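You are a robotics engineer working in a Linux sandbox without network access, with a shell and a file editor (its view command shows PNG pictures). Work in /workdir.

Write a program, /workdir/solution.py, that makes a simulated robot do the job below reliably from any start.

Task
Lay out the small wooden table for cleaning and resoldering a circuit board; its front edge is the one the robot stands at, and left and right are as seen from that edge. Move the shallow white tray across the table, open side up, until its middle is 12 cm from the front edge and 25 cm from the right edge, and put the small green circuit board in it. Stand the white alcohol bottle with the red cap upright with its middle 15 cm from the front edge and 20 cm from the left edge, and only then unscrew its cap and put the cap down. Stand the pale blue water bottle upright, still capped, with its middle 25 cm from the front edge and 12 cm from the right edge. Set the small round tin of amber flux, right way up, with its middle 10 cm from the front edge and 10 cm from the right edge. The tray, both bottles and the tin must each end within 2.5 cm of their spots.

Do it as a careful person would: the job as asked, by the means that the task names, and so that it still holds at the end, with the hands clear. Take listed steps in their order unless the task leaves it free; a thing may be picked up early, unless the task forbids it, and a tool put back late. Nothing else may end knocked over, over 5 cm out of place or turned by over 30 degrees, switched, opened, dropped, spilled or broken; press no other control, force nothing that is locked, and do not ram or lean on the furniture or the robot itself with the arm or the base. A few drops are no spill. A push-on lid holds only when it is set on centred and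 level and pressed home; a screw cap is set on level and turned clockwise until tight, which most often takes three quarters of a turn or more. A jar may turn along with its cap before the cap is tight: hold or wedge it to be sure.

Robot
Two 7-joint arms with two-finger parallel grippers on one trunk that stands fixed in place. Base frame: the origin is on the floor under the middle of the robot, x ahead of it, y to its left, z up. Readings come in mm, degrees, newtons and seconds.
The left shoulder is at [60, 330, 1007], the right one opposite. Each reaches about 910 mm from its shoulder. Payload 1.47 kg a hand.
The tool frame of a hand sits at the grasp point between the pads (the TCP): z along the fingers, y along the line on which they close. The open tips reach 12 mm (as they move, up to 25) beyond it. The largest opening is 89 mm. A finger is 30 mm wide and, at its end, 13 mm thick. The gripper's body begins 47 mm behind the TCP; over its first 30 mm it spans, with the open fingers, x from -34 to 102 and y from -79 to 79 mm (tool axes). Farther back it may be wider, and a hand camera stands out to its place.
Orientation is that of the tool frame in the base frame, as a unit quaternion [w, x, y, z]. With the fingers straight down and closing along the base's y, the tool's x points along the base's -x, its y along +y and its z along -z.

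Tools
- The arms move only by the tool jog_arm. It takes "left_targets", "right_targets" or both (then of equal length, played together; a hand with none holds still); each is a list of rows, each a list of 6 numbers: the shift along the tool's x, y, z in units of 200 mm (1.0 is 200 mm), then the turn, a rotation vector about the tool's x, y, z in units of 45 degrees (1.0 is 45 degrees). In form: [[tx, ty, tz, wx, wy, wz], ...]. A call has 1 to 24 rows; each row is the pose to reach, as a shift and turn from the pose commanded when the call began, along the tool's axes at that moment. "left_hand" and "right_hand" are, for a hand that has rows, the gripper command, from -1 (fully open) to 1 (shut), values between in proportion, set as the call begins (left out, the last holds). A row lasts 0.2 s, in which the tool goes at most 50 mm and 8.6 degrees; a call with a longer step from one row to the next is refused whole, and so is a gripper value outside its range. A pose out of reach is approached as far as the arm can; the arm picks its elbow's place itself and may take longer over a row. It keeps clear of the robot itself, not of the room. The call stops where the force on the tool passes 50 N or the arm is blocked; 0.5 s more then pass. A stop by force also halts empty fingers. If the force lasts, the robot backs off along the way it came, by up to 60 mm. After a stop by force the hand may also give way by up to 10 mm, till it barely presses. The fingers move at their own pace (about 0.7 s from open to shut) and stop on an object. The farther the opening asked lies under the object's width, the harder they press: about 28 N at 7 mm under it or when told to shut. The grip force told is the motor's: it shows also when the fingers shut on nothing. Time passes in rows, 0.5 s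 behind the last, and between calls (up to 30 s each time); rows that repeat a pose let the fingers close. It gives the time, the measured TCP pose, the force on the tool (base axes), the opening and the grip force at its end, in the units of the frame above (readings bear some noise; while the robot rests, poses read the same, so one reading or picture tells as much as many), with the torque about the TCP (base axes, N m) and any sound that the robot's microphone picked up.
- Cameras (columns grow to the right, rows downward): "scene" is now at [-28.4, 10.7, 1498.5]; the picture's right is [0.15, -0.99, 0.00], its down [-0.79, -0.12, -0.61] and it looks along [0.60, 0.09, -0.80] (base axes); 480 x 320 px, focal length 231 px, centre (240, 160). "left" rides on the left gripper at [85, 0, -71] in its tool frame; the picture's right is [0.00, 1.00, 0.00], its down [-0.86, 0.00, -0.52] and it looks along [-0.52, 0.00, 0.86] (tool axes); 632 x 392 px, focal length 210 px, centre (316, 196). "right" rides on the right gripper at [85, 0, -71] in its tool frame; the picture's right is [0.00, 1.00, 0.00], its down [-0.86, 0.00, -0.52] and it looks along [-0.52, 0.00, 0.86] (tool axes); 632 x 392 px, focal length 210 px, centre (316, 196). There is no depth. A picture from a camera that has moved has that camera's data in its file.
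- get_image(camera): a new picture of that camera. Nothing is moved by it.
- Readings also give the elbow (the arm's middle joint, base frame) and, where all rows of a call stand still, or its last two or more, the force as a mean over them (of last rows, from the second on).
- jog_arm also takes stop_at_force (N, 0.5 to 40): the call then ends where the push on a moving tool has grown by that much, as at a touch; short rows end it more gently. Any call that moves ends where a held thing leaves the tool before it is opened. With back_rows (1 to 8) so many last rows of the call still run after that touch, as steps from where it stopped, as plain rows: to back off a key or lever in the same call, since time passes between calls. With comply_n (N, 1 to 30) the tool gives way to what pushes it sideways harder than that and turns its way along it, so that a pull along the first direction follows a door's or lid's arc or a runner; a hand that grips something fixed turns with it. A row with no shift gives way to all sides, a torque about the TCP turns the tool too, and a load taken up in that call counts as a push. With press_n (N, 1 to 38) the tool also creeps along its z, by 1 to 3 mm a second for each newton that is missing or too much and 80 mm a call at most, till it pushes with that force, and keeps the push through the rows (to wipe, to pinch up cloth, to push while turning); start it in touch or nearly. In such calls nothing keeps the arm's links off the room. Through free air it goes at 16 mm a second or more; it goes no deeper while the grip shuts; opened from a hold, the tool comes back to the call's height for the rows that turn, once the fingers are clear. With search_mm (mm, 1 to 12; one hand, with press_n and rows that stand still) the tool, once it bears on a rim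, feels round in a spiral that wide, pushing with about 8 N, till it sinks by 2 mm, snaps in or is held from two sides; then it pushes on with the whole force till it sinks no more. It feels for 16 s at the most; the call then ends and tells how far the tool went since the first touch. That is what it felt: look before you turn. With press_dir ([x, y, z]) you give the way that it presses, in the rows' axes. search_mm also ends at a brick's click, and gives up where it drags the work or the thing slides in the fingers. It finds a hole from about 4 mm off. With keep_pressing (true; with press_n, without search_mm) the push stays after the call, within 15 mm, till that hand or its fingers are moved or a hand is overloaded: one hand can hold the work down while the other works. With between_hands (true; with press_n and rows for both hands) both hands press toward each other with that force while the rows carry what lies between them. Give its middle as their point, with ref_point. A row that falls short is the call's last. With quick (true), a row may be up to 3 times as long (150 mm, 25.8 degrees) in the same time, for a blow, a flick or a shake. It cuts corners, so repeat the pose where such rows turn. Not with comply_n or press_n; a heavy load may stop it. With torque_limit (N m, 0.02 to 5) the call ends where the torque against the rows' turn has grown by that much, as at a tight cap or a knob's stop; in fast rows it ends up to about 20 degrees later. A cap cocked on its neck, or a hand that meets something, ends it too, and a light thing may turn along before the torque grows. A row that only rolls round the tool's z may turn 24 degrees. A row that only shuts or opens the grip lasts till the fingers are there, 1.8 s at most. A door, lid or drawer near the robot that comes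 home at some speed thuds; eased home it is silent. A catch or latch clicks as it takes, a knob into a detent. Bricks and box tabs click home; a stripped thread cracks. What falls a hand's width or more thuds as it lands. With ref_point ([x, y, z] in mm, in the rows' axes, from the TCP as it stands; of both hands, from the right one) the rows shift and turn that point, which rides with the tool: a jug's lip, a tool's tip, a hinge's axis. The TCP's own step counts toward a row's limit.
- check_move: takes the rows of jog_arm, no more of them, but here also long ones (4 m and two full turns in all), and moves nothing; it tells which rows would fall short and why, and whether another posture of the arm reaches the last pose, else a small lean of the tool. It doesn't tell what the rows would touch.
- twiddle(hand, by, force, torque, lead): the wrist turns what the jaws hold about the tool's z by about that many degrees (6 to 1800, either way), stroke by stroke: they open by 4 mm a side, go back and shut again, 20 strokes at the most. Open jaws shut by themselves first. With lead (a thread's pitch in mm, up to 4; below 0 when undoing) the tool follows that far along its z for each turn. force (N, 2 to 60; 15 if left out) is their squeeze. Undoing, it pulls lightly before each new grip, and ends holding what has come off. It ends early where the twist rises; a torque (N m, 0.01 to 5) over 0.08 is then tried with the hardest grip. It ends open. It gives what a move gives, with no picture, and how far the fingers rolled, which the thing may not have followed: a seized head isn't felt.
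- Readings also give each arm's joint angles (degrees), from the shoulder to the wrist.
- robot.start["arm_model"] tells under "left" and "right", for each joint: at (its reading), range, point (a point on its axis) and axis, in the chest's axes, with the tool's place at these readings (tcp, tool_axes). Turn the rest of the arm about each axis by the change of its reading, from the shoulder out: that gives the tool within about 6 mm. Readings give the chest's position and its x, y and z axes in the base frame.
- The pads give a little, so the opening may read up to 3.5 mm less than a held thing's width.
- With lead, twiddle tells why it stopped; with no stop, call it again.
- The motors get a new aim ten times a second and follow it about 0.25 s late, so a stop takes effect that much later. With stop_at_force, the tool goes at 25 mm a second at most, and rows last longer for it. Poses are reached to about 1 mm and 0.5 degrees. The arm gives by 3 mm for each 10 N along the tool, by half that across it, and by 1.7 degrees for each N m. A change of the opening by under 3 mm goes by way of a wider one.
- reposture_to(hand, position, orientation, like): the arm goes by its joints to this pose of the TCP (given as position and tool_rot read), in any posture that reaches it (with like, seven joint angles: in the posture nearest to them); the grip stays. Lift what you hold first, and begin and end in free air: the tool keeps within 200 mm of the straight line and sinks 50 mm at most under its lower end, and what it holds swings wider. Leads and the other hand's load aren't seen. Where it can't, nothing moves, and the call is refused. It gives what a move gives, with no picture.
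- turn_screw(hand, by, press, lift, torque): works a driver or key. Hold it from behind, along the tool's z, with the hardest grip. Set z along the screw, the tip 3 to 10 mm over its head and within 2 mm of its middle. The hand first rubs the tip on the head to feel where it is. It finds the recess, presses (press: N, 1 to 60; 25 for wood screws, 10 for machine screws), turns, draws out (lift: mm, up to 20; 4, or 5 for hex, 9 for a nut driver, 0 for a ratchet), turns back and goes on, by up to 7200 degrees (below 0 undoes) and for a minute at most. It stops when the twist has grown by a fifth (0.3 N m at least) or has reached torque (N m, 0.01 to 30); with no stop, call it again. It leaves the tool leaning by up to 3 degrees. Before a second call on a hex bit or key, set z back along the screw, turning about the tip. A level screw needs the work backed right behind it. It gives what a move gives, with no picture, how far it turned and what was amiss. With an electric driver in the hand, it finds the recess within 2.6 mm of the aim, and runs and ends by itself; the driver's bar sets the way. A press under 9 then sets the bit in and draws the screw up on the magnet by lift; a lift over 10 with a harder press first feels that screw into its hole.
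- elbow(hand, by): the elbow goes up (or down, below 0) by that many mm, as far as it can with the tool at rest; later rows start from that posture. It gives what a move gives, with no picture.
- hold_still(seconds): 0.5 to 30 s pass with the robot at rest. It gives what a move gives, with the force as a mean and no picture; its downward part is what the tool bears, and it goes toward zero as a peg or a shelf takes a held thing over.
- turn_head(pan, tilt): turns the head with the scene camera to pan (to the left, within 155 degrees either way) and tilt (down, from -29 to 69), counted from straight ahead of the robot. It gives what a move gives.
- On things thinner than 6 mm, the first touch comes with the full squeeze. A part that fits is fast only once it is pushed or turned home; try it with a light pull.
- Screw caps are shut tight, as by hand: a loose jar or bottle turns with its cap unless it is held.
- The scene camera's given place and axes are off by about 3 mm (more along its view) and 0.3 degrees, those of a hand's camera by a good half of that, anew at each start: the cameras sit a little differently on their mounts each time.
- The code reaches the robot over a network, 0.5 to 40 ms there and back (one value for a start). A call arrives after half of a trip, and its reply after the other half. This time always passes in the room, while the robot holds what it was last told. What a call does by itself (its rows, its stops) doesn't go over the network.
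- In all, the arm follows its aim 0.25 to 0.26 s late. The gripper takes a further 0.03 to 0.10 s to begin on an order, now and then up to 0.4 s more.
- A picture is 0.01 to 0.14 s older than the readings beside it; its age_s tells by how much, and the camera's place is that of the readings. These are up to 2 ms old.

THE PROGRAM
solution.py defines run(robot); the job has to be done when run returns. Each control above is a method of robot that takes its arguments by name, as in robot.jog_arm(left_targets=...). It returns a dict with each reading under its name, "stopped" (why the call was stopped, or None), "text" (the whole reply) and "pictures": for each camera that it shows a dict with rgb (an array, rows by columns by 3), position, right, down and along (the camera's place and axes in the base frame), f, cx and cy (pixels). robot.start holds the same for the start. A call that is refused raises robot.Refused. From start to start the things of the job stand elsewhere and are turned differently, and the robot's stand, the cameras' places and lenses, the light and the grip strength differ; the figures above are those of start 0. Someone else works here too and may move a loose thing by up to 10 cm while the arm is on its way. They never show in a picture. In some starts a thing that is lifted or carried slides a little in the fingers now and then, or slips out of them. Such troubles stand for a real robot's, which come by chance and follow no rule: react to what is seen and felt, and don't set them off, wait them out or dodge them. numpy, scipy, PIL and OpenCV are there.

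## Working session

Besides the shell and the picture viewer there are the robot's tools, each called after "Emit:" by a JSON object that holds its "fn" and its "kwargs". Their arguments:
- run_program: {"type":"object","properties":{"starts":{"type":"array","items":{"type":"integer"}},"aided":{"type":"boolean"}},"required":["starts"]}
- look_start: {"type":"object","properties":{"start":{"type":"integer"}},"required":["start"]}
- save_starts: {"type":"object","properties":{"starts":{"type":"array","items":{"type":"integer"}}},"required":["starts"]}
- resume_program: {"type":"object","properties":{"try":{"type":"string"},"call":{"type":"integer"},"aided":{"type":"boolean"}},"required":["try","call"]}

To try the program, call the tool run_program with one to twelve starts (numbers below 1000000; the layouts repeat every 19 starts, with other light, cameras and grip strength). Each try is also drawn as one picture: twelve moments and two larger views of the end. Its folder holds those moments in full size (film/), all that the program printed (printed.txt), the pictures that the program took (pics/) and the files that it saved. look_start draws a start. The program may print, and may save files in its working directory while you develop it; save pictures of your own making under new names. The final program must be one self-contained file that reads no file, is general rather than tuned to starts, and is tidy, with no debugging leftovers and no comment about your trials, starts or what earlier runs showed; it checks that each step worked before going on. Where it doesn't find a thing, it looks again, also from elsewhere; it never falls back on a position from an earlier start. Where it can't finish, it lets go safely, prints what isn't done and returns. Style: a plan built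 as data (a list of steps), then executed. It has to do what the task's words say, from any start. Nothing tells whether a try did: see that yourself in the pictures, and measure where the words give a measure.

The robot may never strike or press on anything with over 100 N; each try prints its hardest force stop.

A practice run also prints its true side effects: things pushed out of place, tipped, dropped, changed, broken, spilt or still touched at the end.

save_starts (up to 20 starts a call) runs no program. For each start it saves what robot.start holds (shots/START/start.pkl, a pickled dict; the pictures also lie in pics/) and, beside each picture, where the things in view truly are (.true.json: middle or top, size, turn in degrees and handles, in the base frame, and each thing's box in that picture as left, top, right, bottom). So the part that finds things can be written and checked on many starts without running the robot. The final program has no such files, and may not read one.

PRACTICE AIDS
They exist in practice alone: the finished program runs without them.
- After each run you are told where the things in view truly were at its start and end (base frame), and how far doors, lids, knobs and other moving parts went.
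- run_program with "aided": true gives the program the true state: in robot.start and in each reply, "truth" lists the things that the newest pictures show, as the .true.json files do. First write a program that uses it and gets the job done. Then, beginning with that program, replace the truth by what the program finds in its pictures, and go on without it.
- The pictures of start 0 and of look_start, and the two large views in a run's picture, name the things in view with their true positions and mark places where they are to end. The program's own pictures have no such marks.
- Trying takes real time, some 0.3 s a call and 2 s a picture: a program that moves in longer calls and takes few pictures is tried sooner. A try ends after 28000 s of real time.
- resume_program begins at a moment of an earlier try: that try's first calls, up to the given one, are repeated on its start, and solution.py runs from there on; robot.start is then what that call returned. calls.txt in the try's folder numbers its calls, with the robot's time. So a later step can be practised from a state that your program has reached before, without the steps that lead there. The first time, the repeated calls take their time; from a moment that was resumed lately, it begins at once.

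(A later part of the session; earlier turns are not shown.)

Emit:
{"fn": "run_program", "kwargs": {"starts": [29,30,32,33,36,37,22,38,34,28,26,27], "aided": true}}

```text
start 29: the program ran to its end; ended at 248 s after 172 calls; force stops 0; side effects: none; picture: runs/015_start29/film.png
truly, at the start (base frame, mm): parts tray middle [535.0, 107.0, 768.0], turned -45.0 degrees; side table top [629.0, -177.0, 760.0], turned -45.0 degrees; bare logic board middle [404.0, -67.0, 761.0], turned -42.0 degrees; alcohol bottle middle [489.0, 240.0, 846.0], turned -130.0 degrees; side table middle [658.0, 50.0, 380.0], turned -45.0 degrees; distilled water bottle middle [791.0, 18.0, 846.0], turned 128.0 degrees; flux tin middle [410.0, 180.0, 767.0], turned -69.0 degrees; lid middle [489.0, 240.0, 927.0], turned -130.0 degrees
truly, at the end (base frame, mm): parts tray middle [591.0, -110.0, 768.0], turned -45.0 degrees; side table top [629.0, -177.0, 760.0], turned -45.0 degrees; bare logic board middle [592.0, -111.0, 765.0], turned -46.0 degrees; alcohol bottle middle [476.0, 45.0, 846.0], turned -145.0 degrees; side table middle [658.0, 50.0, 380.0], turned -45.0 degrees; distilled water bottle middle [776.0, -111.0, 846.0], turned 113.0 degrees; flux tin middle [682.0, -231.0, 767.0], turned -119.0 degrees
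.7 183.9  60.1  45.1] J[23, 33, -6, 97, 6, 5, -1] w34.2 g27.7 F[-0.5, 0.1, -1.8] {'stop_at_force': 3} stopped in row 2 (right hand): the force on the tool changed by as much as was asked; the commanded pose now l
   211.8 jog_arm   R [516.9 244.1 184.3  60.1  45.1] J[23, 33, -6, 98, 6, 5, -1] w66.8 g0.0 F[-0.1, 0.6, 0.6] {'right_hand': -0.51} 
   213.2 jog_arm   R [495.6 207.8 230.1  60.1  45.1] J[26, 21, -9, 107, 4, 7, 0] w66.8 g0.0 F[0.7, -0.1, -1.0]  
TRANSFER tin right turn60 w50 lean0 shift0 [540.  100.    0.   45.1] cpu 45.2
   218.0 reposture R [ 56.7 197.6 227.2 105.1  -0. ] J[53, 30, 3, 72, -1, 77, -4] w66.8 g0.0 F[0.1, -1.9, 0.6] dq=3.1 
   218.9 jog_arm   R [ 57.5 198.1 227.  105.1  -0. ] J[53, 30, 3, 72, -1, 77, -4] w71.6 g0.0 F[0.1, -0.4, 0.2] {'right_hand': -0.62} 
   221.5 jog_arm   R [ 55.1 197.3  86.5 105.1   0.1] J[54, 36, 2, 87, -1, 57, -4] w71.6 g0.2 F[-0.5, 0.3, 1.2]  
   223.9 jog_arm   R [ 58.1 198.   47.4 105.1  -0.1] J[54, 39, 2, 88, -1, 53, -4] w71.6 g0.1 F[0.8, -0.8, -0.4]  
   225.3 jog_arm   R [ 58.8 197.1  24.5 105.1  -0.1] J[54, 41, 2, 89, -1, 50, -4] w71.6 g0.0 F[-0.6, -0.4, 0.0] {'stop_at_force': 3} 
   226.4 jog_arm   R [ 58.8 197.1  24.5 105.1   0.1] J[54, 41, 2, 89, -2, 50, -4] w49.2 g28.0 F[-0.9, -0.7, -0.4] {'right_hand': 0.15} 
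   227.5 jog_arm   R [ 56.2 197.6  52.2 105.    0. ] J[54, 39, 2, 88, -1, 53, -4] w49.2 g28.2 F[0.4, -0.3, -0.3]  
   232.8 jog_arm   R [360.2  40.   51.5 135.5   0.1] J[28, 17, -6, 123, 3, 40, -70] w48.5 g27.9 F[0.5, -0.5, -0.9]  
   236.2 jog_arm   R [538.8 100.3  52.9  59.8   0.2] J[24, 42, -19, 85, 15, 56, -14] w48.5 g28.0 F[0.4, -0.2, -0.2]  
   238.9 jog_arm   R [539.3  99.8  24.9  59.8   0.2] J[23, 45, -18, 85, 16, 52, -15] w48.5 g27.6 F[0.2, 0.4, 0.5] {'stop_at_force': 3} stopped in row 2 (right hand): the force on the tool changed by as much as was asked; the commanded pose now l
   240.2 jog_arm   R [539.3  99.7  24.9  59.8   0.2] J[23, 45, -18, 85, 16, 52, -15] w71.7 g0.0 F[0.2, 0.4, 0.8] {'right_hand': -0.62} 
   242.2 jog_arm   R [540.4 100.1 226.   59.8   0.2] J[21, 34, -19, 68, 11, 79, -11] w71.7 g0.1 F[-0.4, 0.6, -0.6]  
SURVEY dict_keys(['tray', 'board', 'tin', 'alcohol bottle', 'water bottle', 'cap']) cpu 49.1
   244.3 reposture R [296.8 174.4 380.1  77.8  35. ] J[37, -2, -4, 105, 0, 42, 0] w71.7 g0.1 F[0.7, 0.2, -0.3] dq=4.3 
   247.4 reposture R [ 474.4 -284.5  400.2   67.6   35. ] J[-40, -44, -2, 132, 30, 77, -67] w71.7 g0.2 F[-0.7, -0.1, 0.4] dq=3.3 
the table is laid out

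start 30: the program ran to its end; ended at 251 s after 181 calls; force stops 0; side effects: none; picture: runs/015_start30/film.png
truly, at the start (base frame, mm): parts tray middle [575.0, -19.0, 768.0], turned -45.0 degrees; side table top [629.0, -177.0, 760.0], turned -45.0 degrees; bare logic board middle [488.0, -73.0, 761.0], turned 83.0 degrees; alcohol bottle middle [610.0, 147.0, 846.0], turned -42.0 degrees; side table middle [658.0, 50.0, 380.0], turned -45.0 degrees; distilled water bottle middle [890.0, -45.0, 846.0], turned 151.0 degrees; flux tin middle [358.0, 79.0, 767.0], turned -137.0 degrees; lid middle [610.0, 147.0, 927.0], turned -42.0 degrees
truly, at the end (base frame, mm): parts tray middle [593.0, -110.0, 768.0], turned -45.0 degrees; side table top [629.0, -177.0, 760.0], turned -45.0 degrees; bare logic board middle [593.0, -112.0, 765.0], turned 135.0 degrees; alcohol bottle middle [477.0, 44.0, 846.0], turned -57.0 degrees; side table middle [658.0, 50.0, 380.0], turned -45.0 degrees; distilled water bottle middle [777.0, -111.0, 846.0], turned 151.0 degrees; flux tin middle [687.0, -233.0, 767.0], turned -152.0 degrees
pped in row 2 (right hand): the force on the tool changed by as much as was asked; the commanded pose now l
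   213.2 jog_arm   R [514.1 240.9 179.6  59.9  60.2] J[25, 36, -11, 106, -7, -22, 12] w66.9 g0.1 F[0.0, 0.0, 0.0] {'right_hand': -0.51} 
   214.5 jog_arm   R [488.  195.2 228.6  60.   60.2] J[29, 22, -14, 119, -6, -21, 10] w66.9 g0.0 F[0.5, 0.4, 0.1]  
TRANSFER tin right turn30 w50 lean0 shift0 [540.  100.    0.   44.7] cpu 42.6
   218.0 reposture R [306.5 258.1 366.3  69.5  55.8] J[49, 9, -16, 108, -2, 7, 16] w66.9 g0.0 F[0.1, 1.1, -0.4] dq=0.6 
   219.9 reposture R [ 83.6  88.4 227.   74.8  -0. ] J[58, 6, -4, 106, 0, 68, 24] w66.9 g0.0 F[0.1, 0.2, 0.2] dq=3.7 
   220.8 jog_arm   R [ 84.4  87.9 227.2  74.8  -0. ] J[58, 6, -4, 106, 0, 68, 24] w71.6 g0.1 F[0.3, 0.8, 0.6] {'right_hand': -0.62} 
   223.2 jog_arm   R [89.  89.6 86.4 74.5  0.1] J[53, 15, 1, 119, 0, 46, 24] w71.6 g0.0 F[-1.1, -0.6, 0.8]  
   225.2 jog_arm   R [87.  92.6 47.7 75.   0. ] J[52, 20, 2, 119, -1, 41, 24] w71.6 g0.0 F[1.3, -0.4, 0.1]  
   226.7 jog_arm   R [88.8 89.7 25.1 74.5 -0.1] J[52, 22, 2, 120, -1, 37, 25] w71.6 g0.0 F[0.4, -0.2, -0.2] {'stop_at_force': 3} 
   227.8 jog_arm   R [88.8 89.7 25.2 74.5 -0.1] J[52, 22, 2, 120, -1, 37, 25] w48.4 g27.4 F[0.2, -0.1, 0.2] {'right_hand': 0.15} 
   228.9 jog_arm   R [87.7 91.3 50.3 74.5 -0.1] J[52, 20, 2, 119, -1, 41, 25] w48.4 g28.2 F[0.7, -0.5, -0.3]  
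   234.2 jog_arm   R [387.2  40.8  53.2 114.   -0.4] J[26, 19, -7, 120, 3, 41, -52] w48.4 g27.8 F[-1.1, -0.3, -0.8]  
   237.1 jog_arm   R [540.5  99.6  51.2  59.6   0.1] J[20, 42, -15, 84, 12, 55, -13] w48.4 g27.7 F[-0.5, 0.6, -0.3]  
   239.7 jog_arm   R [541.1  99.4  25.1  59.6   0.2] J[20, 44, -14, 84, 13, 52, -14] w48.4 g28.6 F[-0.1, -0.1, -0.7] {'stop_at_force': 3} stopped in row 2 (right hand): the force on the tool changed by as much as was asked; the commanded pose now l
   240.8 jog_arm   R [541.   99.3  25.1  59.6   0.2] J[20, 44, -14, 84, 13, 52, -14] w71.7 g0.1 F[-0.9, 0.7, -0.4] {'right_hand': -0.62} 
   243.7 jog_arm   R [541.9  97.9 225.9  59.5   0. ] J[18, 34, -15, 67, 9, 79, -11] w71.7 g0.2 F[-0.9, -0.6, 0.2]  
SURVEY dict_keys(['tray', 'board', 'tin', 'alcohol bottle', 'water bottle', 'cap']) cpu 46.3
   246.8 reposture R [296.7 175.7 379.2  77.2  35. ] J[34, -1, -1, 105, 0, 42, 0] w71.7 g0.1 F[0.2, 1.3, -0.6] dq=1.3 
   250.2 reposture R [ 471.1 -284.7  399.9   67.    35.3] J[-40, -43, -2, 131, 31, 77, -68] w71.7 g0.0 F[0.1, 0.1, 0.8] dq=2.8 
the table is laid out

start 32: the program ran to its end; ended at 265 s after 237 calls; force stops 0; side effects: alcohol bottle tipped; picture: runs/015_start32/film.png
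truly, at the start (base frame, mm): parts tray middle [684.0, 207.0, 768.0], turned -45.0 degrees; side table top [629.0, -177.0, 760.0], turned -45.0 degrees; bare logic board middle [556.0, 66.0, 761.0], turned 8.0 degrees; alcohol bottle middle [449.0, 238.0, 846.0], turned -102.0 degrees; side table middle [658.0, 50.0, 380.0], turned -45.0 degrees; distilled water bottle middle [722.0, 9.0, 846.0], turned -105.0 degrees; flux tin middle [375.0, 139.0, 767.0], turned -18.0 degrees; lid middle [449.0, 238.0, 927.0], turned -102.0 degrees; lid middle [722.0, 9.0, 927.0], turned -105.0 degrees
truly, at the end (base frame, mm): parts tray middle [595.0, -110.0, 768.0], turned -45.0 degrees; side table top [629.0, -177.0, 760.0], turned -45.0 degrees; bare logic board middle [591.0, -112.0, 765.0], turned -45.0 degrees; alcohol bottle middle [574.0, -188.0, 33.0], turned 138.0 degrees; side table middle [658.0, 50.0, 380.0], turned -45.0 degrees; distilled water bottle middle [776.0, -111.0, 846.0], turned -121.0 degrees; flux tin middle [681.0, -231.0, 767.0], turned -79.0 degrees
5.2  47.1 104.9   0.1] J[54, 18, 2, 122, -1, 39, -3] w72.1 g0.1 F[0.5, 1.0, 0.7]  
   225.8 jog_arm   R [ 68.9  74.9  24.4 104.9   0.1] J[54, 21, 2, 123, -1, 36, -2] w72.1 g0.0 F[0.7, 0.4, -0.7] {'stop_at_force': 3} 
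   226.9 jog_arm   R [ 68.9  74.9  25.5 105.4   0.1] J[54, 21, 2, 123, -1, 36, -3] w50.0 g28.0 F[-1.0, -0.2, 0.5] {'right_hand': 0.15} 
   228.0 jog_arm   R [ 67.8  76.2  50.5 104.9  -0. ] J[54, 18, 3, 122, -1, 40, -2] w50.0 g28.3 F[-0.8, 0.4, -1.2]  
   233.3 jog_arm   R [404.5  39.7  53.4 101.4  -0.3] J[30, 20, -13, 119, 6, 42, -43] w50.0 g27.9 F[0.4, 1.0, -0.2]  
   235.8 jog_arm   R [538.6  99.8  49.9  60.1   0.3] J[24, 42, -20, 85, 16, 55, -15] w50.0 g27.8 F[1.4, 0.9, 0.1]  
   237.2 jog_arm   R [537.3  98.2  50.1  60.1   0.3] J[24, 42, -20, 86, 16, 54, -15] w50.0 g27.7 F[0.7, -0.8, 0.4]  
   239.1 jog_arm   R [537.3  98.2  25.6  60.1   0.5] J[23, 44, -19, 86, 16, 52, -16] w50.0 g27.5 F[-0.6, 0.3, 0.2] {'stop_at_force': 3} stopped in row 2 (right hand): the force on the tool changed by as much as was asked; the commanded pose now l
   240.2 jog_arm   R [536.6  97.6  25.8  60.1   0.5] J[24, 44, -19, 87, 16, 52, -16] w72.2 g0.0 F[-0.8, 0.9, -0.1] {'right_hand': -0.62} 
   242.4 jog_arm   R [539.1  97.5 226.3  60.1   0.2] J[22, 34, -20, 69, 11, 79, -12] w71.7 g0.1 F[0.1, -0.2, -0.2]  
SURVEY dict_keys(['tray', 'board', 'tin', 'alcohol bottle', 'water bottle', 'cap']) cpu 59.3
   244.6 reposture R [296.4 175.7 379.9  77.5  34.9] J[37, -2, -4, 105, 0, 42, 0] w71.9 g0.0 F[1.0, 0.9, -0.3] dq=4.6 
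   247.6 reposture R [111.  187.4 380.1  95.3  35.1] J[45, -2, 5, 105, 0, 42, 0] w71.9 g0.0 F[-0.7, 0.8, -0.4] dq=5.5 
   250.3 reposture R [474.2 106.9 380.1  59.3  35. ] J[25, -1, -11, 104, 0, 42, 0] w71.9 g0.1 F[-0.7, -0.5, 0.1] dq=10.9 
   254.1 reposture R [ 472.9 -283.4  400.4   67.5   35.2] J[-40, -43, -3, 131, 30, 77, -67] w71.9 g0.1 F[0.0, 0.0, -0.6] dq=3.4 
   256.2 reposture L [255.3 255.7 379.6  20.   34.9] J[15, -4, 10, 107, 0, 42, 0] w67.0 g0.0 F[-0.5, -0.2, 0.5] dq=10.4 
   258.1 reposture L [165.  417.9 380.4  37.8  35.1] J[6, -4, 1, 107, 1, 42, 0] w67.0 g0.0 F[0.5, 0.2, -0.4] dq=1.4 
   261.3 reposture L [288.2  77.  380.5   2.   35. ] J[34, -4, 8, 108, 1, 42, -1] w67.0 g0.0 F[0.9, -0.2, -0.2] dq=8.6 
   264.6 reposture L [-212.9  376.3  399.9   29.9   34.8] J[-50, -43, -1, 131, 32, 78, -69] w67.0 g0.1 F[-0.4, 1.2, -0.7] dq=0.2 
not done: set the alcohol bottle on its spot
not done: unscrew the cap of the alcohol bottle and put it down

start 33: the program ran to its end; ended at 293 s after 217 calls; force stops 0; side effects: none; picture: runs/015_start33/film.png
truly, at the start (base frame, mm): parts tray middle [564.0, 25.0, 768.0], turned -45.0 degrees; side table top [629.0, -177.0, 760.0], turned -45.0 degrees; bare logic board middle [472.0, -79.0, 761.0], turned -99.0 degrees; alcohol bottle middle [462.0, 239.0, 846.0], turned 54.0 degrees; side table middle [658.0, 50.0, 380.0], turned -45.0 degrees; distilled water bottle middle [767.0, 2.0, 846.0], turned -13.0 degrees; flux tin middle [308.0, 91.0, 767.0], turned 128.0 degrees; lid middle [462.0, 239.0, 927.0], turned 54.0 degrees; lid middle [767.0, 2.0, 927.0], turned -13.0 degrees
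truly, at the end (base frame, mm): parts tray middle [594.0, -114.0, 768.0], turned -45.0 degrees; side table top [629.0, -177.0, 760.0], turned -45.0 degrees; bare logic board middle [592.0, -113.0, 765.0], turned -45.0 degrees; alcohol bottle middle [480.0, 46.0, 846.0], turned 39.0 degrees; side table middle [658.0, 50.0, 380.0], turned -45.0 degrees; distilled water bottle middle [779.0, -113.0, 846.0], turned -27.0 degrees; flux tin middle [683.0, -234.0, 767.0], turned 90.0 degrees
9, 0, 66, -38] w72.5 g0.0 F[0.6, 0.0, -0.2]  
set the tin on its spot: the right arm was stopped in row 9 (right hand): the held thing left the tool; the commanded pose is now the measured one
SURVEY {'tray'} cpu 51.6
   261.0 reposture R [296.6 176.4 380.6  77.2  34.9] J[35, -1, -2, 104, 0, 42, 0] w72.5 g0.1 F[-0.3, 0.1, -0.1] dq=2.3 
TRANSFER tin right turn60 w50 lean0 shift0 [540.  100.    0.   44.8] cpu 54.0
   264.6 reposture R [128.9  40.4 227.4 104.7   0. ] J[42, -4, 7, 118, 1, 66, -11] w72.5 g0.1 F[0.5, 0.4, 0.2] dq=7.5 
   265.3 jog_arm   R [128.8  40.4 227.  104.7  -0.1] J[42, -4, 7, 118, 1, 66, -11] w72.5 g0.0 F[0.8, 0.3, 0.2] {'right_hand': -0.62} 
   267.9 jog_arm   R [125.1  42.4  85.7 104.8  -0.1] J[42, 7, 8, 130, -2, 43, -9] w72.5 g0.1 F[-0.2, -0.2, 0.6]  
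   270.0 jog_arm   R [125.5  40.8  46.9 104.8   0.4] J[42, 12, 8, 132, -3, 36, -8] w72.5 g0.0 F[0.0, -0.2, -0.1]  
   271.4 jog_arm   R [125.2  40.1  26.7 104.7  -0.2] J[42, 14, 8, 132, -4, 33, -6] w72.5 g0.1 F[-0.8, -0.4, -0.3] {'stop_at_force': 3} 
   272.6 jog_arm   R [125.1  40.   26.8 104.8  -0.3] J[42, 15, 8, 132, -4, 34, -7] w48.6 g26.9 F[0.2, -0.5, -0.6] {'right_hand': 0.15} 
   273.7 jog_arm   R [125.7  41.8  50.3 104.8   0.2] J[42, 11, 9, 132, -2, 37, -8] w48.6 g27.2 F[0.4, -0.2, -0.1]  
   279.0 jog_arm   R [431.5  40.7  53.   82.    0. ] J[24, 22, -9, 115, 5, 43, -26] w48.6 g27.4 F[0.7, 0.2, -1.4]  
   280.9 jog_arm   R [540.8  97.7  50.4  59.7   0.3] J[18, 42, -12, 85, 10, 55, -12] w48.6 g27.2 F[-0.5, -0.4, 0.3]  
   282.3 jog_arm   R [537.1  95.8  50.8  59.7  -0.1] J[18, 41, -12, 86, 10, 55, -12] w48.6 g27.3 F[0.3, 0.6, 0.7]  
   284.1 jog_arm   R [538.2  95.3  30.5  59.7  -0.1] J[18, 43, -12, 86, 10, 52, -12] w48.6 g27.5 F[0.5, -0.4, -1.0] {'stop_at_force': 3} stopped in row 2 (right hand): the force on the tool changed by as much as was asked; the commanded pose now l
   285.0 jog_arm   R [538.3  95.2  30.5  59.7  -0.1] J[18, 43, -12, 86, 10, 52, -12] w71.4 g0.0 F[0.9, 0.6, -0.4] {'right_hand': -0.62} 
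   286.9 jog_arm   R [537.8  97.6 226.6  59.7  -0.2] J[17, 33, -12, 68, 7, 79, -10] w71.4 g0.0 F[0.2, -0.2, -0.7]  
SURVEY dict_keys(['tray', 'board', 'tin', 'alcohol bottle', 'water bottle', 'cap']) cpu 57.5
   289.1 reposture R [295.3 176.4 380.1  77.4  35. ] J[35, -1, -2, 104, 0, 42, 0] w71.4 g0.1 F[0.4, 0.7, 0.5] dq=2.1 
   292.2 reposture R [ 470.  -284.5  399.5   67.1   35. ] J[-40, -44, -2, 132, 30, 77, -68] w71.4 g0.0 F[-0.3, -1.0, 0.7] dq=2.9 
the table is laid out

start 36: the program ran to its end; ended at 231 s after 158 calls; force stops 0; side effects: none; picture: runs/015_start36/film.png
truly, at the start (base frame, mm): parts tray middle [605.0, -72.0, 768.0], turned -45.0 degrees; side table top [665.0, -212.0, 760.0], turned -45.0 degrees; bare logic board middle [512.0, -130.0, 761.0], turned -45.0 degrees; alcohol bottle middle [526.0, 111.0, 846.0], turned -45.0 degrees; side table middle [693.0, 14.0, 380.0], turned -45.0 degrees; distilled water bottle middle [891.0, -70.0, 846.0], turned -57.0 degrees; flux tin middle [409.0, 52.0, 767.0], turned -135.0 degrees; lid middle [526.0, 111.0, 927.0], turned -45.0 degrees
truly, at the end (base frame, mm): parts tray middle [630.0, -144.0, 768.0], turned -44.0 degrees; side table top [665.0, -212.0, 760.0], turned -45.0 degrees; bare logic board middle [630.0, -146.0, 765.0], turned -44.0 degrees; alcohol bottle middle [519.0, 9.0, 846.0], turned -45.0 degrees; side table middle [693.0, 14.0, 380.0], turned -45.0 degrees; distilled water bottle middle [812.0, -144.0, 846.0], turned -56.0 degrees; flux tin middle [723.0, -266.0, 767.0], turned -165.0 degrees
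e': 3} stopped in row 2 (right hand): the force on the tool changed by as much as was asked; the commanded pose now l
   195.8 jog_arm   R [514.5 240.  179.   60.1  60.1] J[10, 40, 3, 99, -4, -18, 1] w67.1 g0.0 F[-0.1, -0.5, -0.1] {'right_hand': -0.51} 
   197.1 jog_arm   R [489.4 194.8 230.2  60.   60.1] J[8, 26, 5, 112, -5, -18, 1] w67.1 g0.1 F[0.2, -0.1, 0.0]  
TRANSFER tin right turn30 w50 lean15 shift0 [540.  100.    0.   44.7] cpu 39.3
   201.6 reposture R [ 87.2  90.7 228.9  74.6  15. ] J[42, -4, 8, 123, -6, 48, 24] w67.1 g0.1 F[-0.1, 0.1, 0.4] dq=10.8 
   202.5 jog_arm   R [ 87.2  90.7 228.9  74.6  15. ] J[42, -4, 8, 123, -6, 48, 24] w71.4 g0.0 F[0.2, -0.1, -0.7] {'right_hand': -0.62} 
   205.2 jog_arm   R [87.9 91.3 85.4 74.6 15. ] J[41, 9, 8, 133, -14, 25, 31] w71.4 g0.0 F[0.9, 0.2, -0.3]  
   207.4 jog_arm   R [ 94.4 106.4  49.9  74.7  14.8] J[42, 16, 6, 130, -18, 21, 33] w71.4 g0.0 F[0.0, -0.6, -0.2]  
   208.8 jog_arm   R [ 95.8 111.1  28.4  74.6  15.1] J[42, 20, 5, 129, -20, 17, 35] w71.4 g0.0 F[1.0, 0.5, 0.4] {'stop_at_force': 3} 
   210.0 jog_arm   R [ 95.7 111.2  28.5  74.6  15.1] J[42, 20, 5, 129, -20, 17, 35] w48.2 g27.2 F[0.4, 0.0, 0.4] {'right_hand': 0.15} 
   211.1 jog_arm   R [ 95.5 111.   54.   74.6  15. ] J[41, 16, 7, 129, -17, 21, 32] w48.2 g26.8 F[0.0, -0.1, -0.2]  
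   216.4 jog_arm   R [486.8  62.4  55.7  48.4  15.1] J[10, 28, -3, 112, 1, 26, 3] w48.2 g27.4 F[1.2, -0.3, -0.2]  
   217.5 jog_arm   R [542.5 101.1  54.   44.7  14.9] J[9, 39, -4, 93, 2, 33, 5] w48.2 g27.4 F[0.9, 0.7, -0.5]  
   218.9 jog_arm   R [543.5 105.1  53.4  44.7  14.9] J[9, 40, -4, 92, 2, 34, 5] w48.2 g27.0 F[0.7, 1.0, 0.2]  
   220.8 jog_arm   R [543.3 104.7  28.6  44.6  15.1] J[9, 42, -4, 92, 2, 31, 5] w48.2 g27.5 F[0.2, 0.2, 0.9] {'stop_at_force': 3} stopped in row 2 (right hand): the force on the tool changed by as much as was asked; the commanded pose now l
   221.9 jog_arm   R [543.3 104.7  28.6  44.6  15.1] J[9, 42, -4, 92, 2, 31, 5] w72.6 g0.0 F[0.5, -0.5, -0.2] {'right_hand': -0.62} 
   224.1 jog_arm   R [532.9  92.9 230.4  44.7  15.1] J[10, 25, -4, 85, 1, 56, 5] w72.6 g0.0 F[0.3, 0.4, -0.9]  
SURVEY dict_keys(['tray', 'board', 'tin', 'alcohol bottle', 'water bottle', 'cap']) cpu 43.0
   226.8 reposture R [286.4 164.1 379.4  73.6  34.9] J[22, -1, 7, 104, 0, 42, -1] w72.6 g0.0 F[0.6, -0.1, 0.6] dq=7.1 
   230.6 reposture R [ 426.7 -306.4  399.9   63.3   35.1] J[-48, -43, 0, 131, 33, 79, -69] w72.6 g0.1 F[-0.9, 0.0, 0.7] dq=1.0 
the table is laid out

start 37: the program ran to its end; ended at 246 s after 162 calls; force stops 0; side effects: none; picture: runs/015_start37/film.png
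truly, at the start (base frame, mm): parts tray middle [684.0, 193.0, 768.0], turned -45.0 degrees; side table top [665.0, -141.0, 760.0], turned -45.0 degrees; bare logic board middle [605.0, 108.0, 761.0], turned -43.0 degrees; alcohol bottle middle [507.0, 168.0, 846.0], turned 22.0 degrees; side table middle [693.0, 85.0, 380.0], turned -45.0 degrees; distilled water bottle middle [846.0, 19.0, 846.0], turned 180.0 degrees; flux tin middle [312.0, 107.0, 767.0], turned 92.0 degrees; lid middle [507.0, 168.0, 927.0], turned 22.0 degrees
truly, at the end (base frame, mm): parts tray middle [632.0, -80.0, 768.0], turned -45.0 degrees; side table top [665.0, -141.0, 760.0], turned -45.0 degrees; bare logic board middle [633.0, -78.0, 765.0], turned -135.0 degrees; alcohol bottle middle [514.0, 76.0, 846.0], turned 8.0 degrees; side table middle [693.0, 85.0, 380.0], turned -45.0 degrees; distilled water bottle middle [814.0, -81.0, 846.0], turned 165.0 degrees; flux tin middle [721.0, -198.0, 767.0], turned 47.0 degrees
t hand): the force on the tool changed by as much as was asked; the commanded pose now li
   205.7 jog_arm   L [509.2 245.1 179.5  15.2  60.5] J[26, 55, 2, 71, -12, -6, 8] w67.3 g0.0 F[0.8, -0.3, -0.5] {'left_hand': -0.51} 
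   207.0 jog_arm   L [457.4 231.2 229.1  14.8  60.3] J[24, 39, 3, 90, -13, -9, 9] w67.3 g0.1 F[1.2, -0.2, 0.3]  
TRANSFER tin right turn60 w50 lean15 shift0 [540. 100.   0.  45.] cpu 37.3
   211.5 reposture L [-236.4  329.6  399.8   33.7   35.2] J[-53, -44, -2, 132, 31, 78, -68] w67.3 g0.1 F[-0.1, -0.8, 0.5] dq=1.9 
   214.3 reposture R [ 38.2   9.1 229.2 105.1  15. ] J[54, -8, 6, 127, 1, 46, -1] w88.5 g0.0 F[0.0, -0.4, 0.3] dq=6.5 
   215.2 jog_arm   R [ 38.6   9.1 229.2 105.1  15. ] J[54, -8, 6, 127, 1, 46, -1] w72.4 g0.1 F[0.0, 0.6, 0.0] {'right_hand': -0.62} 
   217.9 jog_arm   R [ 36.1  12.8  84.4 105.1  14.8] J[53, 7, 7, 136, -3, 22, 3] w72.4 g0.1 F[-0.4, -0.1, -0.1]  
   220.1 jog_arm   R [ 35.2  23.9  50.8 104.6  15.1] J[57, 13, 3, 135, -2, 16, 2] w72.4 g0.0 F[0.1, 0.6, 0.1]  
   221.6 jog_arm   R [ 33.6  30.   29.  105.1  14.9] J[57, 18, 3, 134, -3, 14, 2] w72.4 g0.0 F[-1.1, 0.5, 0.1] {'stop_at_force': 3} 
   222.7 jog_arm   R [ 34.6  29.3  28.8 105.1  14.9] J[57, 17, 3, 134, -2, 14, 2] w49.8 g28.5 F[-0.6, 0.0, 0.7] {'right_hand': 0.15} 
   223.9 jog_arm   R [ 33.9  30.5  54.2 104.6  15.1] J[57, 14, 3, 134, -2, 18, 2] w49.8 g28.0 F[-0.5, 0.4, -0.1]  
   229.2 jog_arm   R [371.6  42.9  53.9  96.6  15. ] J[22, 20, 0, 123, 18, 25, -45] w49.8 g27.9 F[-0.2, 0.4, -0.7]  
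   232.0 jog_arm   R [541.2 102.6  56.1  59.7  15. ] J[22, 41, -14, 90, 16, 36, -14] w49.8 g27.9 F[-0.3, 0.0, 0.6]  
   234.8 jog_arm   R [542.  102.3  28.7  59.7  15.1] J[22, 44, -13, 90, 17, 33, -14] w49.8 g27.6 F[-0.7, 0.2, 0.7] {'stop_at_force': 3} stopped in row 2 (right hand): the force on the tool changed by as much as was asked; the commanded pose now l
   235.7 jog_arm   R [541.9 102.3  28.6  59.7  15.1] J[22, 44, -13, 90, 17, 33, -14] w71.9 g0.1 F[-0.4, 0.4, 0.0] {'right_hand': -0.62} 
   238.0 jog_arm   R [534.7  88.8 228.3  59.7  15.1] J[23, 27, -16, 83, 10, 56, -10] w71.9 g0.1 F[0.0, 0.7, -0.3]  
SURVEY dict_keys(['tray', 'board', 'tin', 'alcohol bottle', 'water bottle', 'cap']) cpu 41.0
   241.1 reposture R [289.  128.1 380.2  78.   35. ] J[39, -1, -6, 104, 0, 42, 0] w71.9 g0.0 F[0.5, -0.5, -0.4] dq=6.1 
   245.2 reposture R [ 468.9 -329.3  400.5   68.2   35. ] J[-39, -43, -2, 131, 30, 77, -67] w71.9 g0.0 F[0.0, 0.5, -0.1] dq=3.5 
the table is laid out

start 22: the program ran to its end; ended at 227 s after 157 calls; force stops 0; side effects: none; picture: runs/015_start22/film.png
truly, at the start (base frame, mm): parts tray middle [506.0, 92.0, 768.0], turned -45.0 degrees; side table top [665.0, -141.0, 760.0], turned -45.0 degrees; bare logic board middle [421.0, 30.0, 761.0], turned 137.0 degrees; alcohol bottle middle [469.0, 211.0, 846.0], turned -133.0 degrees; side table middle [693.0, 85.0, 380.0], turned -45.0 degrees; distilled water bottle middle [776.0, -43.0, 846.0], turned -130.0 degrees; flux tin middle [375.0, 132.0, 767.0], turned -70.0 degrees; lid middle [469.0, 211.0, 927.0], turned -133.0 degrees
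truly, at the end (base frame, mm): parts tray middle [626.0, -77.0, 768.0], turned -45.0 degrees; side table top [665.0, -141.0, 760.0], turned -45.0 degrees; bare logic board middle [624.0, -79.0, 765.0], turned 135.0 degrees; alcohol bottle middle [514.0, 79.0, 846.0], turned -149.0 degrees; side table middle [693.0, 85.0, 380.0], turned -45.0 degrees; distilled water bottle middle [810.0, -79.0, 846.0], turned -130.0 degrees; flux tin middle [716.0, -197.0, 767.0], turned -115.0 degrees
7.3 243.  183.7  60.1  45.2] J[21, 40, -3, 84, -7, 10, 10] w34.8 g27.8 F[1.0, -0.5, -2.3] {'stop_at_force': 3} stopped in row 2 (right hand): the force on the tool changed by as much as was asked; the commanded pose now l
   192.4 jog_arm   R [516.5 242.9 184.   60.1  45.3] J[21, 40, -3, 84, -7, 10, 10] w67.0 g0.0 F[-0.1, -0.9, 0.1] {'right_hand': -0.51} 
   193.6 jog_arm   R [495.2 205.9 230.1  60.1  45.2] J[22, 28, -4, 96, -7, 11, 11] w67.0 g0.0 F[0.6, 0.5, -1.2]  
TRANSFER tin right turn60 w50 lean15 shift0 [540. 100.   0.  45.] cpu 39.2
   197.2 reposture R [ 70.8  76.  229.1 104.8  15. ] J[46, 3, 10, 115, 1, 48, -5] w67.0 g0.0 F[0.6, 0.4, 0.3] dq=9.2 
   198.2 jog_arm   R [ 71.5  76.5 229.  104.9  14.9] J[45, 3, 10, 114, 1, 48, -5] w72.0 g0.0 F[0.5, 0.0, 0.5] {'right_hand': -0.62} 
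   200.8 jog_arm   R [ 69.9  77.6  88.2 104.9  15.2] J[46, 15, 10, 124, -2, 25, -3] w72.0 g0.0 F[-0.4, 0.0, 1.7]  
   203.3 jog_arm   R [ 64.9  88.9  48.1 104.9  15. ] J[47, 22, 8, 123, -5, 21, -2] w72.0 g0.1 F[-0.6, 0.1, -0.4]  
   204.7 jog_arm   R [ 63.7  94.9  28.2 104.9  15. ] J[48, 26, 8, 121, -6, 18, -1] w72.0 g0.0 F[-0.5, 0.5, 0.0] {'stop_at_force': 3} 
   205.8 jog_arm   R [ 64.4  93.9  28.2 104.9  14.7] J[48, 25, 8, 121, -6, 19, -1] w49.0 g27.7 F[-0.2, 0.1, 0.0] {'right_hand': 0.15} 
   206.9 jog_arm   R [ 64.2  94.9  54.  104.9  15. ] J[47, 22, 9, 121, -5, 22, -2] w49.0 g28.3 F[-0.1, 0.0, 0.3]  
   212.3 jog_arm   R [378.4  43.9  54.2  90.7  15.3] J[14, 20, 7, 124, 11, 23, -34] w49.0 g27.8 F[-0.7, 0.4, -1.5]  
   214.9 jog_arm   R [541.8 101.8  54.8  60.1  15.1] J[17, 40, -7, 92, 9, 34, -9] w49.0 g27.8 F[0.8, 0.2, -0.7]  
   217.4 jog_arm   R [540.5 101.2  28.4  60.   15.2] J[16, 42, -6, 92, 9, 31, -10] w49.0 g28.1 F[0.0, 1.1, -0.2] {'stop_at_force': 3} stopped in row 2 (right hand): the force on the tool changed by as much as was asked; the commanded pose now l
   218.3 jog_arm   R [541.3 101.9  28.4  60.   15.2] J[16, 42, -6, 92, 9, 31, -10] w72.6 g0.1 F[0.3, 0.6, 0.2] {'right_hand': -0.62} 
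   220.4 jog_arm   R [533.8  88.7 229.9  59.9  15.3] J[17, 25, -8, 85, 6, 55, -7] w72.6 g0.1 F[-0.2, -0.1, -0.3]  
SURVEY dict_keys(['tray', 'board', 'tin', 'alcohol bottle', 'water bottle', 'cap']) cpu 43.0
   223.2 reposture R [290.3 129.3 380.   78.5  35.1] J[31, -1, 2, 105, 0, 42, 0] w72.6 g0.0 F[1.2, -0.1, 0.1] dq=2.4 
   227.0 reposture R [ 472.1 -327.8  400.    68.4   34.9] J[-38, -43, -3, 131, 30, 77, -67] w72.6 g0.1 F[0.6, -0.1, -0.4] dq=3.9 
the table is laid out

start 38: the program ran to its end; ended at 237 s after 165 calls; force stops 0; side effects: none; picture: runs/015_start38/film.png
truly, at the start (base frame, mm): parts tray middle [551.0, 25.0, 768.0], turned -45.0 degrees; side table top [629.0, -177.0, 760.0], turned -45.0 degrees; bare logic board middle [466.0, -37.0, 761.0], turned -132.0 degrees; alcohol bottle middle [424.0, 212.0, 846.0], turned -45.0 degrees; side table middle [658.0, 49.0, 380.0], turned -45.0 degrees; distilled water bottle middle [819.0, -31.0, 846.0], turned 63.0 degrees; flux tin middle [407.0, -4.0, 767.0], turned 176.0 degrees; lid middle [424.0, 212.0, 927.0], turned -45.0 degrees
truly, at the end (base frame, mm): parts tray middle [594.0, -114.0, 768.0], turned -44.0 degrees; side table top [629.0, -177.0, 760.0], turned -45.0 degrees; bare logic board middle [594.0, -115.0, 765.0], turned -45.0 degrees; alcohol bottle middle [478.0, 47.0, 846.0], turned -58.0 degrees; side table middle [658.0, 49.0, 380.0], turned -45.0 degrees; distilled water bottle middle [778.0, -114.0, 846.0], turned 63.0 degrees; flux tin middle [686.0, -232.0, 767.0], turned -169.0 degrees
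.7, -0.3]  
TRANSFER tin right turn345 w50 lean15 shift0 [540. 100.   0.  45.] cpu 42.3
   197.6 reposture R [168.9  51.8 229.   30.   15.2] J[47, -7, 3, 123, -16, 58, 73] w66.7 g0.1 F[-0.3, 0.4, 0.2] dq=6.7 
   198.3 jog_arm   R [168.9  51.6 229.1  30.   15. ] J[47, -7, 4, 123, -16, 58, 73] w71.8 g0.2 F[0.4, -0.7, -0.3] {'right_hand': -0.62} 
set the tin on its spot: there is no room to take the tin
SURVEY {'tray'} cpu 43.4
   201.6 reposture R [296.9 174.4 380.8  77.5  35.2] J[40, -2, -8, 105, 0, 42, 0] w71.8 g0.2 F[0.4, -1.0, -0.5] dq=7.7 
TRANSFER tin right turn0 w50 lean45 shift0 [540. 100.   0.  45.] cpu 48.5
   209.1 reposture R [147.8  28.  230.2  44.9  45. ] J[22, -24, 36, 145, -41, 37, 89] w71.8 g0.1 F[0.1, -0.2, -0.1] dq=0.6 
   209.8 jog_arm   R [147.6  28.3 230.4  44.9  45. ] J[22, -24, 36, 145, -41, 37, 89] w71.8 g0.0 F[-0.1, 0.4, 0.7] {'right_hand': -0.62} 
   212.4 jog_arm   R [149.1  29.4  69.1  44.9  45. ] J[7, 7, 53, 145, -88, 42, 134] w71.8 g0.1 F[-0.5, -0.1, 0.7]  
   214.9 jog_arm   R [166.   47.1  44.4  45.2  44.8] J[7, 16, 50, 142, -97, 46, 137] w71.8 g0.1 F[-0.3, 0.2, -0.5]  
   216.3 jog_arm   R [176.4  61.   29.5  44.7  45.3] J[8, 21, 47, 139, -101, 49, 139] w71.8 g0.0 F[1.0, -0.1, -0.4] {'stop_at_force': 3} 
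   217.4 jog_arm   R [176.6  61.2  29.6  44.7  45.3] J[8, 21, 47, 139, -101, 49, 139] w50.2 g27.4 F[0.0, 0.4, -0.2] {'right_hand': 0.15} 
   218.5 jog_arm   R [175.2  59.3  55.3  45.4  44.7] J[6, 15, 49, 140, -96, 44, 134] w50.2 g27.9 F[-0.5, -1.0, -0.4]  
   223.6 jog_arm   R [538.6  93.4  55.6  59.8  45.1] J[-25, 38, 30, 105, -138, 3, 115] w50.2 g27.5 F[-0.8, 0.0, 0.3]  
   226.1 jog_arm   R [538.1  94.6  29.7  59.6  45.1] J[-28, 42, 33, 105, -142, 6, 115] w50.2 g27.4 F[-0.6, -0.1, 0.8] {'stop_at_force': 3} stopped in row 2 (right hand): the force on the tool changed by as much as was asked; the commanded pose now l
   227.2 jog_arm   R [538.2  94.7  29.7  59.6  45.1] J[-28, 42, 33, 105, -142, 6, 115] w72.2 g0.2 F[0.9, 0.0, 0.3] {'right_hand': -0.62} 
   229.6 jog_arm   R [485.5  17.5 228.6  59.7  45.2] J[3, 4, -3, 114, -148, -21, 139] w72.2 g0.0 F[-0.3, -0.5, 0.7]  
SURVEY dict_keys(['tray', 'board', 'tin', 'alcohol bottle', 'water bottle', 'cap']) cpu 52.3
   233.9 reposture R [296.6 173.5 379.7  77.4  35. ] J[26, -2, 6, 105, 0, 42, 0] w72.2 g0.1 F[-0.9, -0.2, 0.1] dq=6.1 
   237.0 reposture R [ 471.9 -286.2  400.4   67.5   35.1] J[-40, -44, -3, 131, 30, 77, -67] w72.2 g0.1 F[0.4, 0.9, 0.9] dq=3.4 
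the table is laid out

start 34: the program ran to its end; ended at 248 s after 158 calls; force stops 0; side effects: none; picture: runs/015_start34/film.png
truly, at the start (base frame, mm): parts tray middle [623.0, -385.0, 768.0], turned -90.0 degrees; side table top [320.0, -570.0, 760.0], turned -90.0 degrees; bare logic board middle [306.0, -394.0, 761.0], turned 12.0 degrees; alcohol bottle middle [529.0, -258.0, 846.0], turned -167.0 degrees; side table middle [500.0, -430.0, 380.0], turned -90.0 degrees; distilled water bottle middle [593.0, -708.0, 846.0], turned 22.0 degrees; flux tin middle [517.0, -176.0, 767.0], turned -100.0 degrees; lid middle [529.0, -258.0, 927.0], turned -167.0 degrees; lid middle [593.0, -708.0, 927.0], turned 22.0 degrees; glue tube middle [737.0, -450.0, 770.0], turned -10.0 degrees; tape roll middle [749.0, -550.0, 770.0], turned -90.0 degrees
truly, at the end (base frame, mm): parts tray middle [341.0, -500.0, 768.0], turned -90.0 degrees; side table top [320.0, -570.0, 760.0], turned -90.0 degrees; bare logic board middle [340.0, -498.0, 765.0], turned 90.0 degrees; alcohol bottle middle [371.0, -307.0, 846.0], turned 178.0 degrees; side table middle [500.0, -430.0, 380.0], turned -90.0 degrees; distilled water bottle middle [469.0, -628.0, 846.0], turned 22.0 degrees; flux tin middle [321.0, -648.0, 767.0], turned -160.0 degrees; lid middle [469.0, -628.0, 927.0], turned 22.0 degrees
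4.2  45.4  30. ] J[-32, -7, -4, 141, -16, 17, 23] w34.5 g27.6 F[0.7, -0.4, -3.5] {'stop_at_force': 3} stopped in row 2 (right hand): the force on the tool changed by as much as was asked; the commanded pose now l
   210.0 jog_arm   R [518.2 247.  184.3  45.4  30. ] J[-32, -7, -4, 141, -16, 17, 23] w66.8 g0.1 F[-0.2, -0.2, 0.1] {'right_hand': -0.51} 
   211.1 jog_arm   R [498.3 224.3 236.6  45.5  30. ] J[-31, -18, -4, 142, -13, 27, 20] w66.8 g0.0 F[0.6, 1.3, 0.2]  
TRANSFER tin right turn15 w50 lean0 shift0 [540. 100.   0.  90.] cpu 54.9
   218.1 reposture R [ 69.6 294.2 226.7 104.9   0. ] J[4, 1, 14, 112, 0, 66, 4] w66.8 g0.0 F[-0.6, 0.7, 0.4] dq=14.3 
   219.8 jog_arm   R [ 67.3 294.9 226.9 104.9   0. ] J[5, 1, 14, 112, 0, 66, 4] w72.2 g0.0 F[-0.2, 0.3, 0.4] {'right_hand': -0.62} 
   222.4 jog_arm   R [ 66.2 294.3  86.7 104.9  -0.2] J[6, 12, 14, 124, -4, 45, 8] w72.2 g0.0 F[-0.1, 1.0, 0.2]  
   224.9 jog_arm   R [ 69.3 296.4  46.5 104.9   0.3] J[6, 16, 13, 126, -6, 38, 8] w72.2 g0.1 F[0.2, 0.2, 1.1]  
   226.2 jog_arm   R [ 68.6 296.5  25.6 105.4  -0.2] J[6, 19, 12, 126, -7, 36, 8] w72.2 g0.1 F[0.2, 0.3, -0.6] {'stop_at_force': 3} 
   227.3 jog_arm   R [ 68.6 296.5  25.7 105.4  -0.2] J[6, 19, 12, 126, -7, 36, 8] w49.5 g27.6 F[1.1, -0.7, -0.1] {'right_hand': 0.15} 
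   228.4 jog_arm   R [ 70.9 295.3  50.3 104.9  -0.1] J[6, 16, 13, 126, -6, 39, 7] w49.5 g28.1 F[-1.5, -0.2, -0.7]  
   233.8 jog_arm   R [399.7 194.2  52.  -14.   -0.1] J[-10, 2, -17, 144, 1, 34, 76] w49.5 g28.3 F[0.2, 0.2, -0.3]  
   236.3 jog_arm   R [540.   99.1  50.1  44.8  -0. ] J[-24, 5, -27, 141, 4, 35, -9] w49.5 g27.9 F[-1.0, -0.3, -0.3]  
   239.3 jog_arm   R [539.3  99.7  25.5  44.7  -0. ] J[-24, 9, -26, 141, 8, 31, -11] w49.5 g27.9 F[-0.2, -0.4, 0.5] {'stop_at_force': 3} stopped in row 2 (right hand): the force on the tool changed by as much as was asked; the commanded pose now l
   240.2 jog_arm   R [539.3  99.7  25.4  44.7  -0. ] J[-24, 9, -26, 141, 8, 31, -11] w71.8 g0.1 F[-1.1, -0.1, -0.8] {'right_hand': -0.62} 
   242.3 jog_arm   R [538.8 100.4 228.7  44.7   0. ] J[-23, -14, -25, 126, -7, 66, 0] w71.8 g0.0 F[0.2, 2.1, -0.1]  
SURVEY dict_keys(['tray', 'board', 'tin', 'alcohol bottle', 'water bottle', 'cap']) cpu 59.4
   244.2 reposture R [308.2 231.  379.7  77.3  34.7] J[-12, -41, 0, 138, -1, 48, 1] w71.8 g0.0 F[0.1, -0.3, 0.5] dq=1.2 
   247.6 reposture R [527.2 -34.3 400.4  67.3  34.9] J[-83, -44, -4, 131, 29, 77, -66] w71.8 g0.0 F[-0.2, 0.3, 0.4] dq=5.2 
the table is laid out

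start 28: the program ran to its end; ended at 274 s after 178 calls; force stops 0; side effects: none; picture: runs/015_start28/film.png
truly, at the start (base frame, mm): parts tray middle [471.0, 75.0, 768.0], turned -45.0 degrees; side table top [629.0, -106.0, 760.0], turned -45.0 degrees; bare logic board middle [394.0, 25.0, 761.0], turned -152.0 degrees; alcohol bottle middle [522.0, 319.0, 846.0], turned -136.0 degrees; side table middle [658.0, 120.0, 380.0], turned -45.0 degrees; distilled water bottle middle [789.0, 145.0, 846.0], turned -19.0 degrees; flux tin middle [431.0, 218.0, 767.0], turned -46.0 degrees; lid middle [522.0, 319.0, 927.0], turned -136.0 degrees; lid middle [789.0, 145.0, 927.0], turned -19.0 degrees
truly, at the end (base frame, mm): parts tray middle [594.0, -42.0, 768.0], turned -49.0 degrees; side table top [629.0, -106.0, 760.0], turned -45.0 degrees; bare logic board middle [593.0, -42.0, 765.0], turned -141.0 degrees; alcohol bottle middle [479.0, 115.0, 846.0], turned -165.0 degrees; side table middle [658.0, 120.0, 380.0], turned -45.0 degrees; distilled water bottle middle [775.0, -40.0, 846.0], turned -33.0 degrees; flux tin middle [682.0, -163.0, 767.0], turned -16.0 degrees
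ft hand): the force on the tool changed by as much as was asked; the commanded pose now li
   228.6 jog_arm   L [513.2 248.1 184.1  15.2  44.9] J[23, 44, 5, 78, -3, 13, -2] w66.9 g0.1 F[0.5, 0.6, -0.8] {'left_hand': -0.51} 
   229.9 jog_arm   L [472.1 236.6 231.   15.2  44.9] J[22, 32, 6, 90, -2, 13, -2] w66.9 g0.0 F[-0.7, 0.6, -0.1]  
TRANSFER tin right turn345 w50 lean15 shift0 [540. 100.   0.  45.] cpu 44.7
   235.2 reposture L [-197.2  331.7  400.4   35.8   34.8] J[-54, -43, -2, 131, 31, 78, -68] w66.9 g0.1 F[-0.5, 0.5, 0.3] dq=2.0 
   239.6 reposture R [ 84.2 181.8 229.1  30.   15. ] J[64, 35, -4, 66, -12, 75, 79] w88.7 g0.1 F[0.1, 0.1, -0.1] dq=0.3 
   240.5 jog_arm   R [ 84.2 181.8 229.2  30.   15. ] J[64, 35, -4, 66, -12, 75, 79] w71.8 g0.0 F[1.5, 0.2, 0.8] {'right_hand': -0.62} 
   243.1 jog_arm   R [ 82.4 181.8  85.6  29.9  15.1] J[64, 41, -5, 80, -14, 56, 84] w71.8 g0.0 F[-0.1, 1.3, -0.8]  
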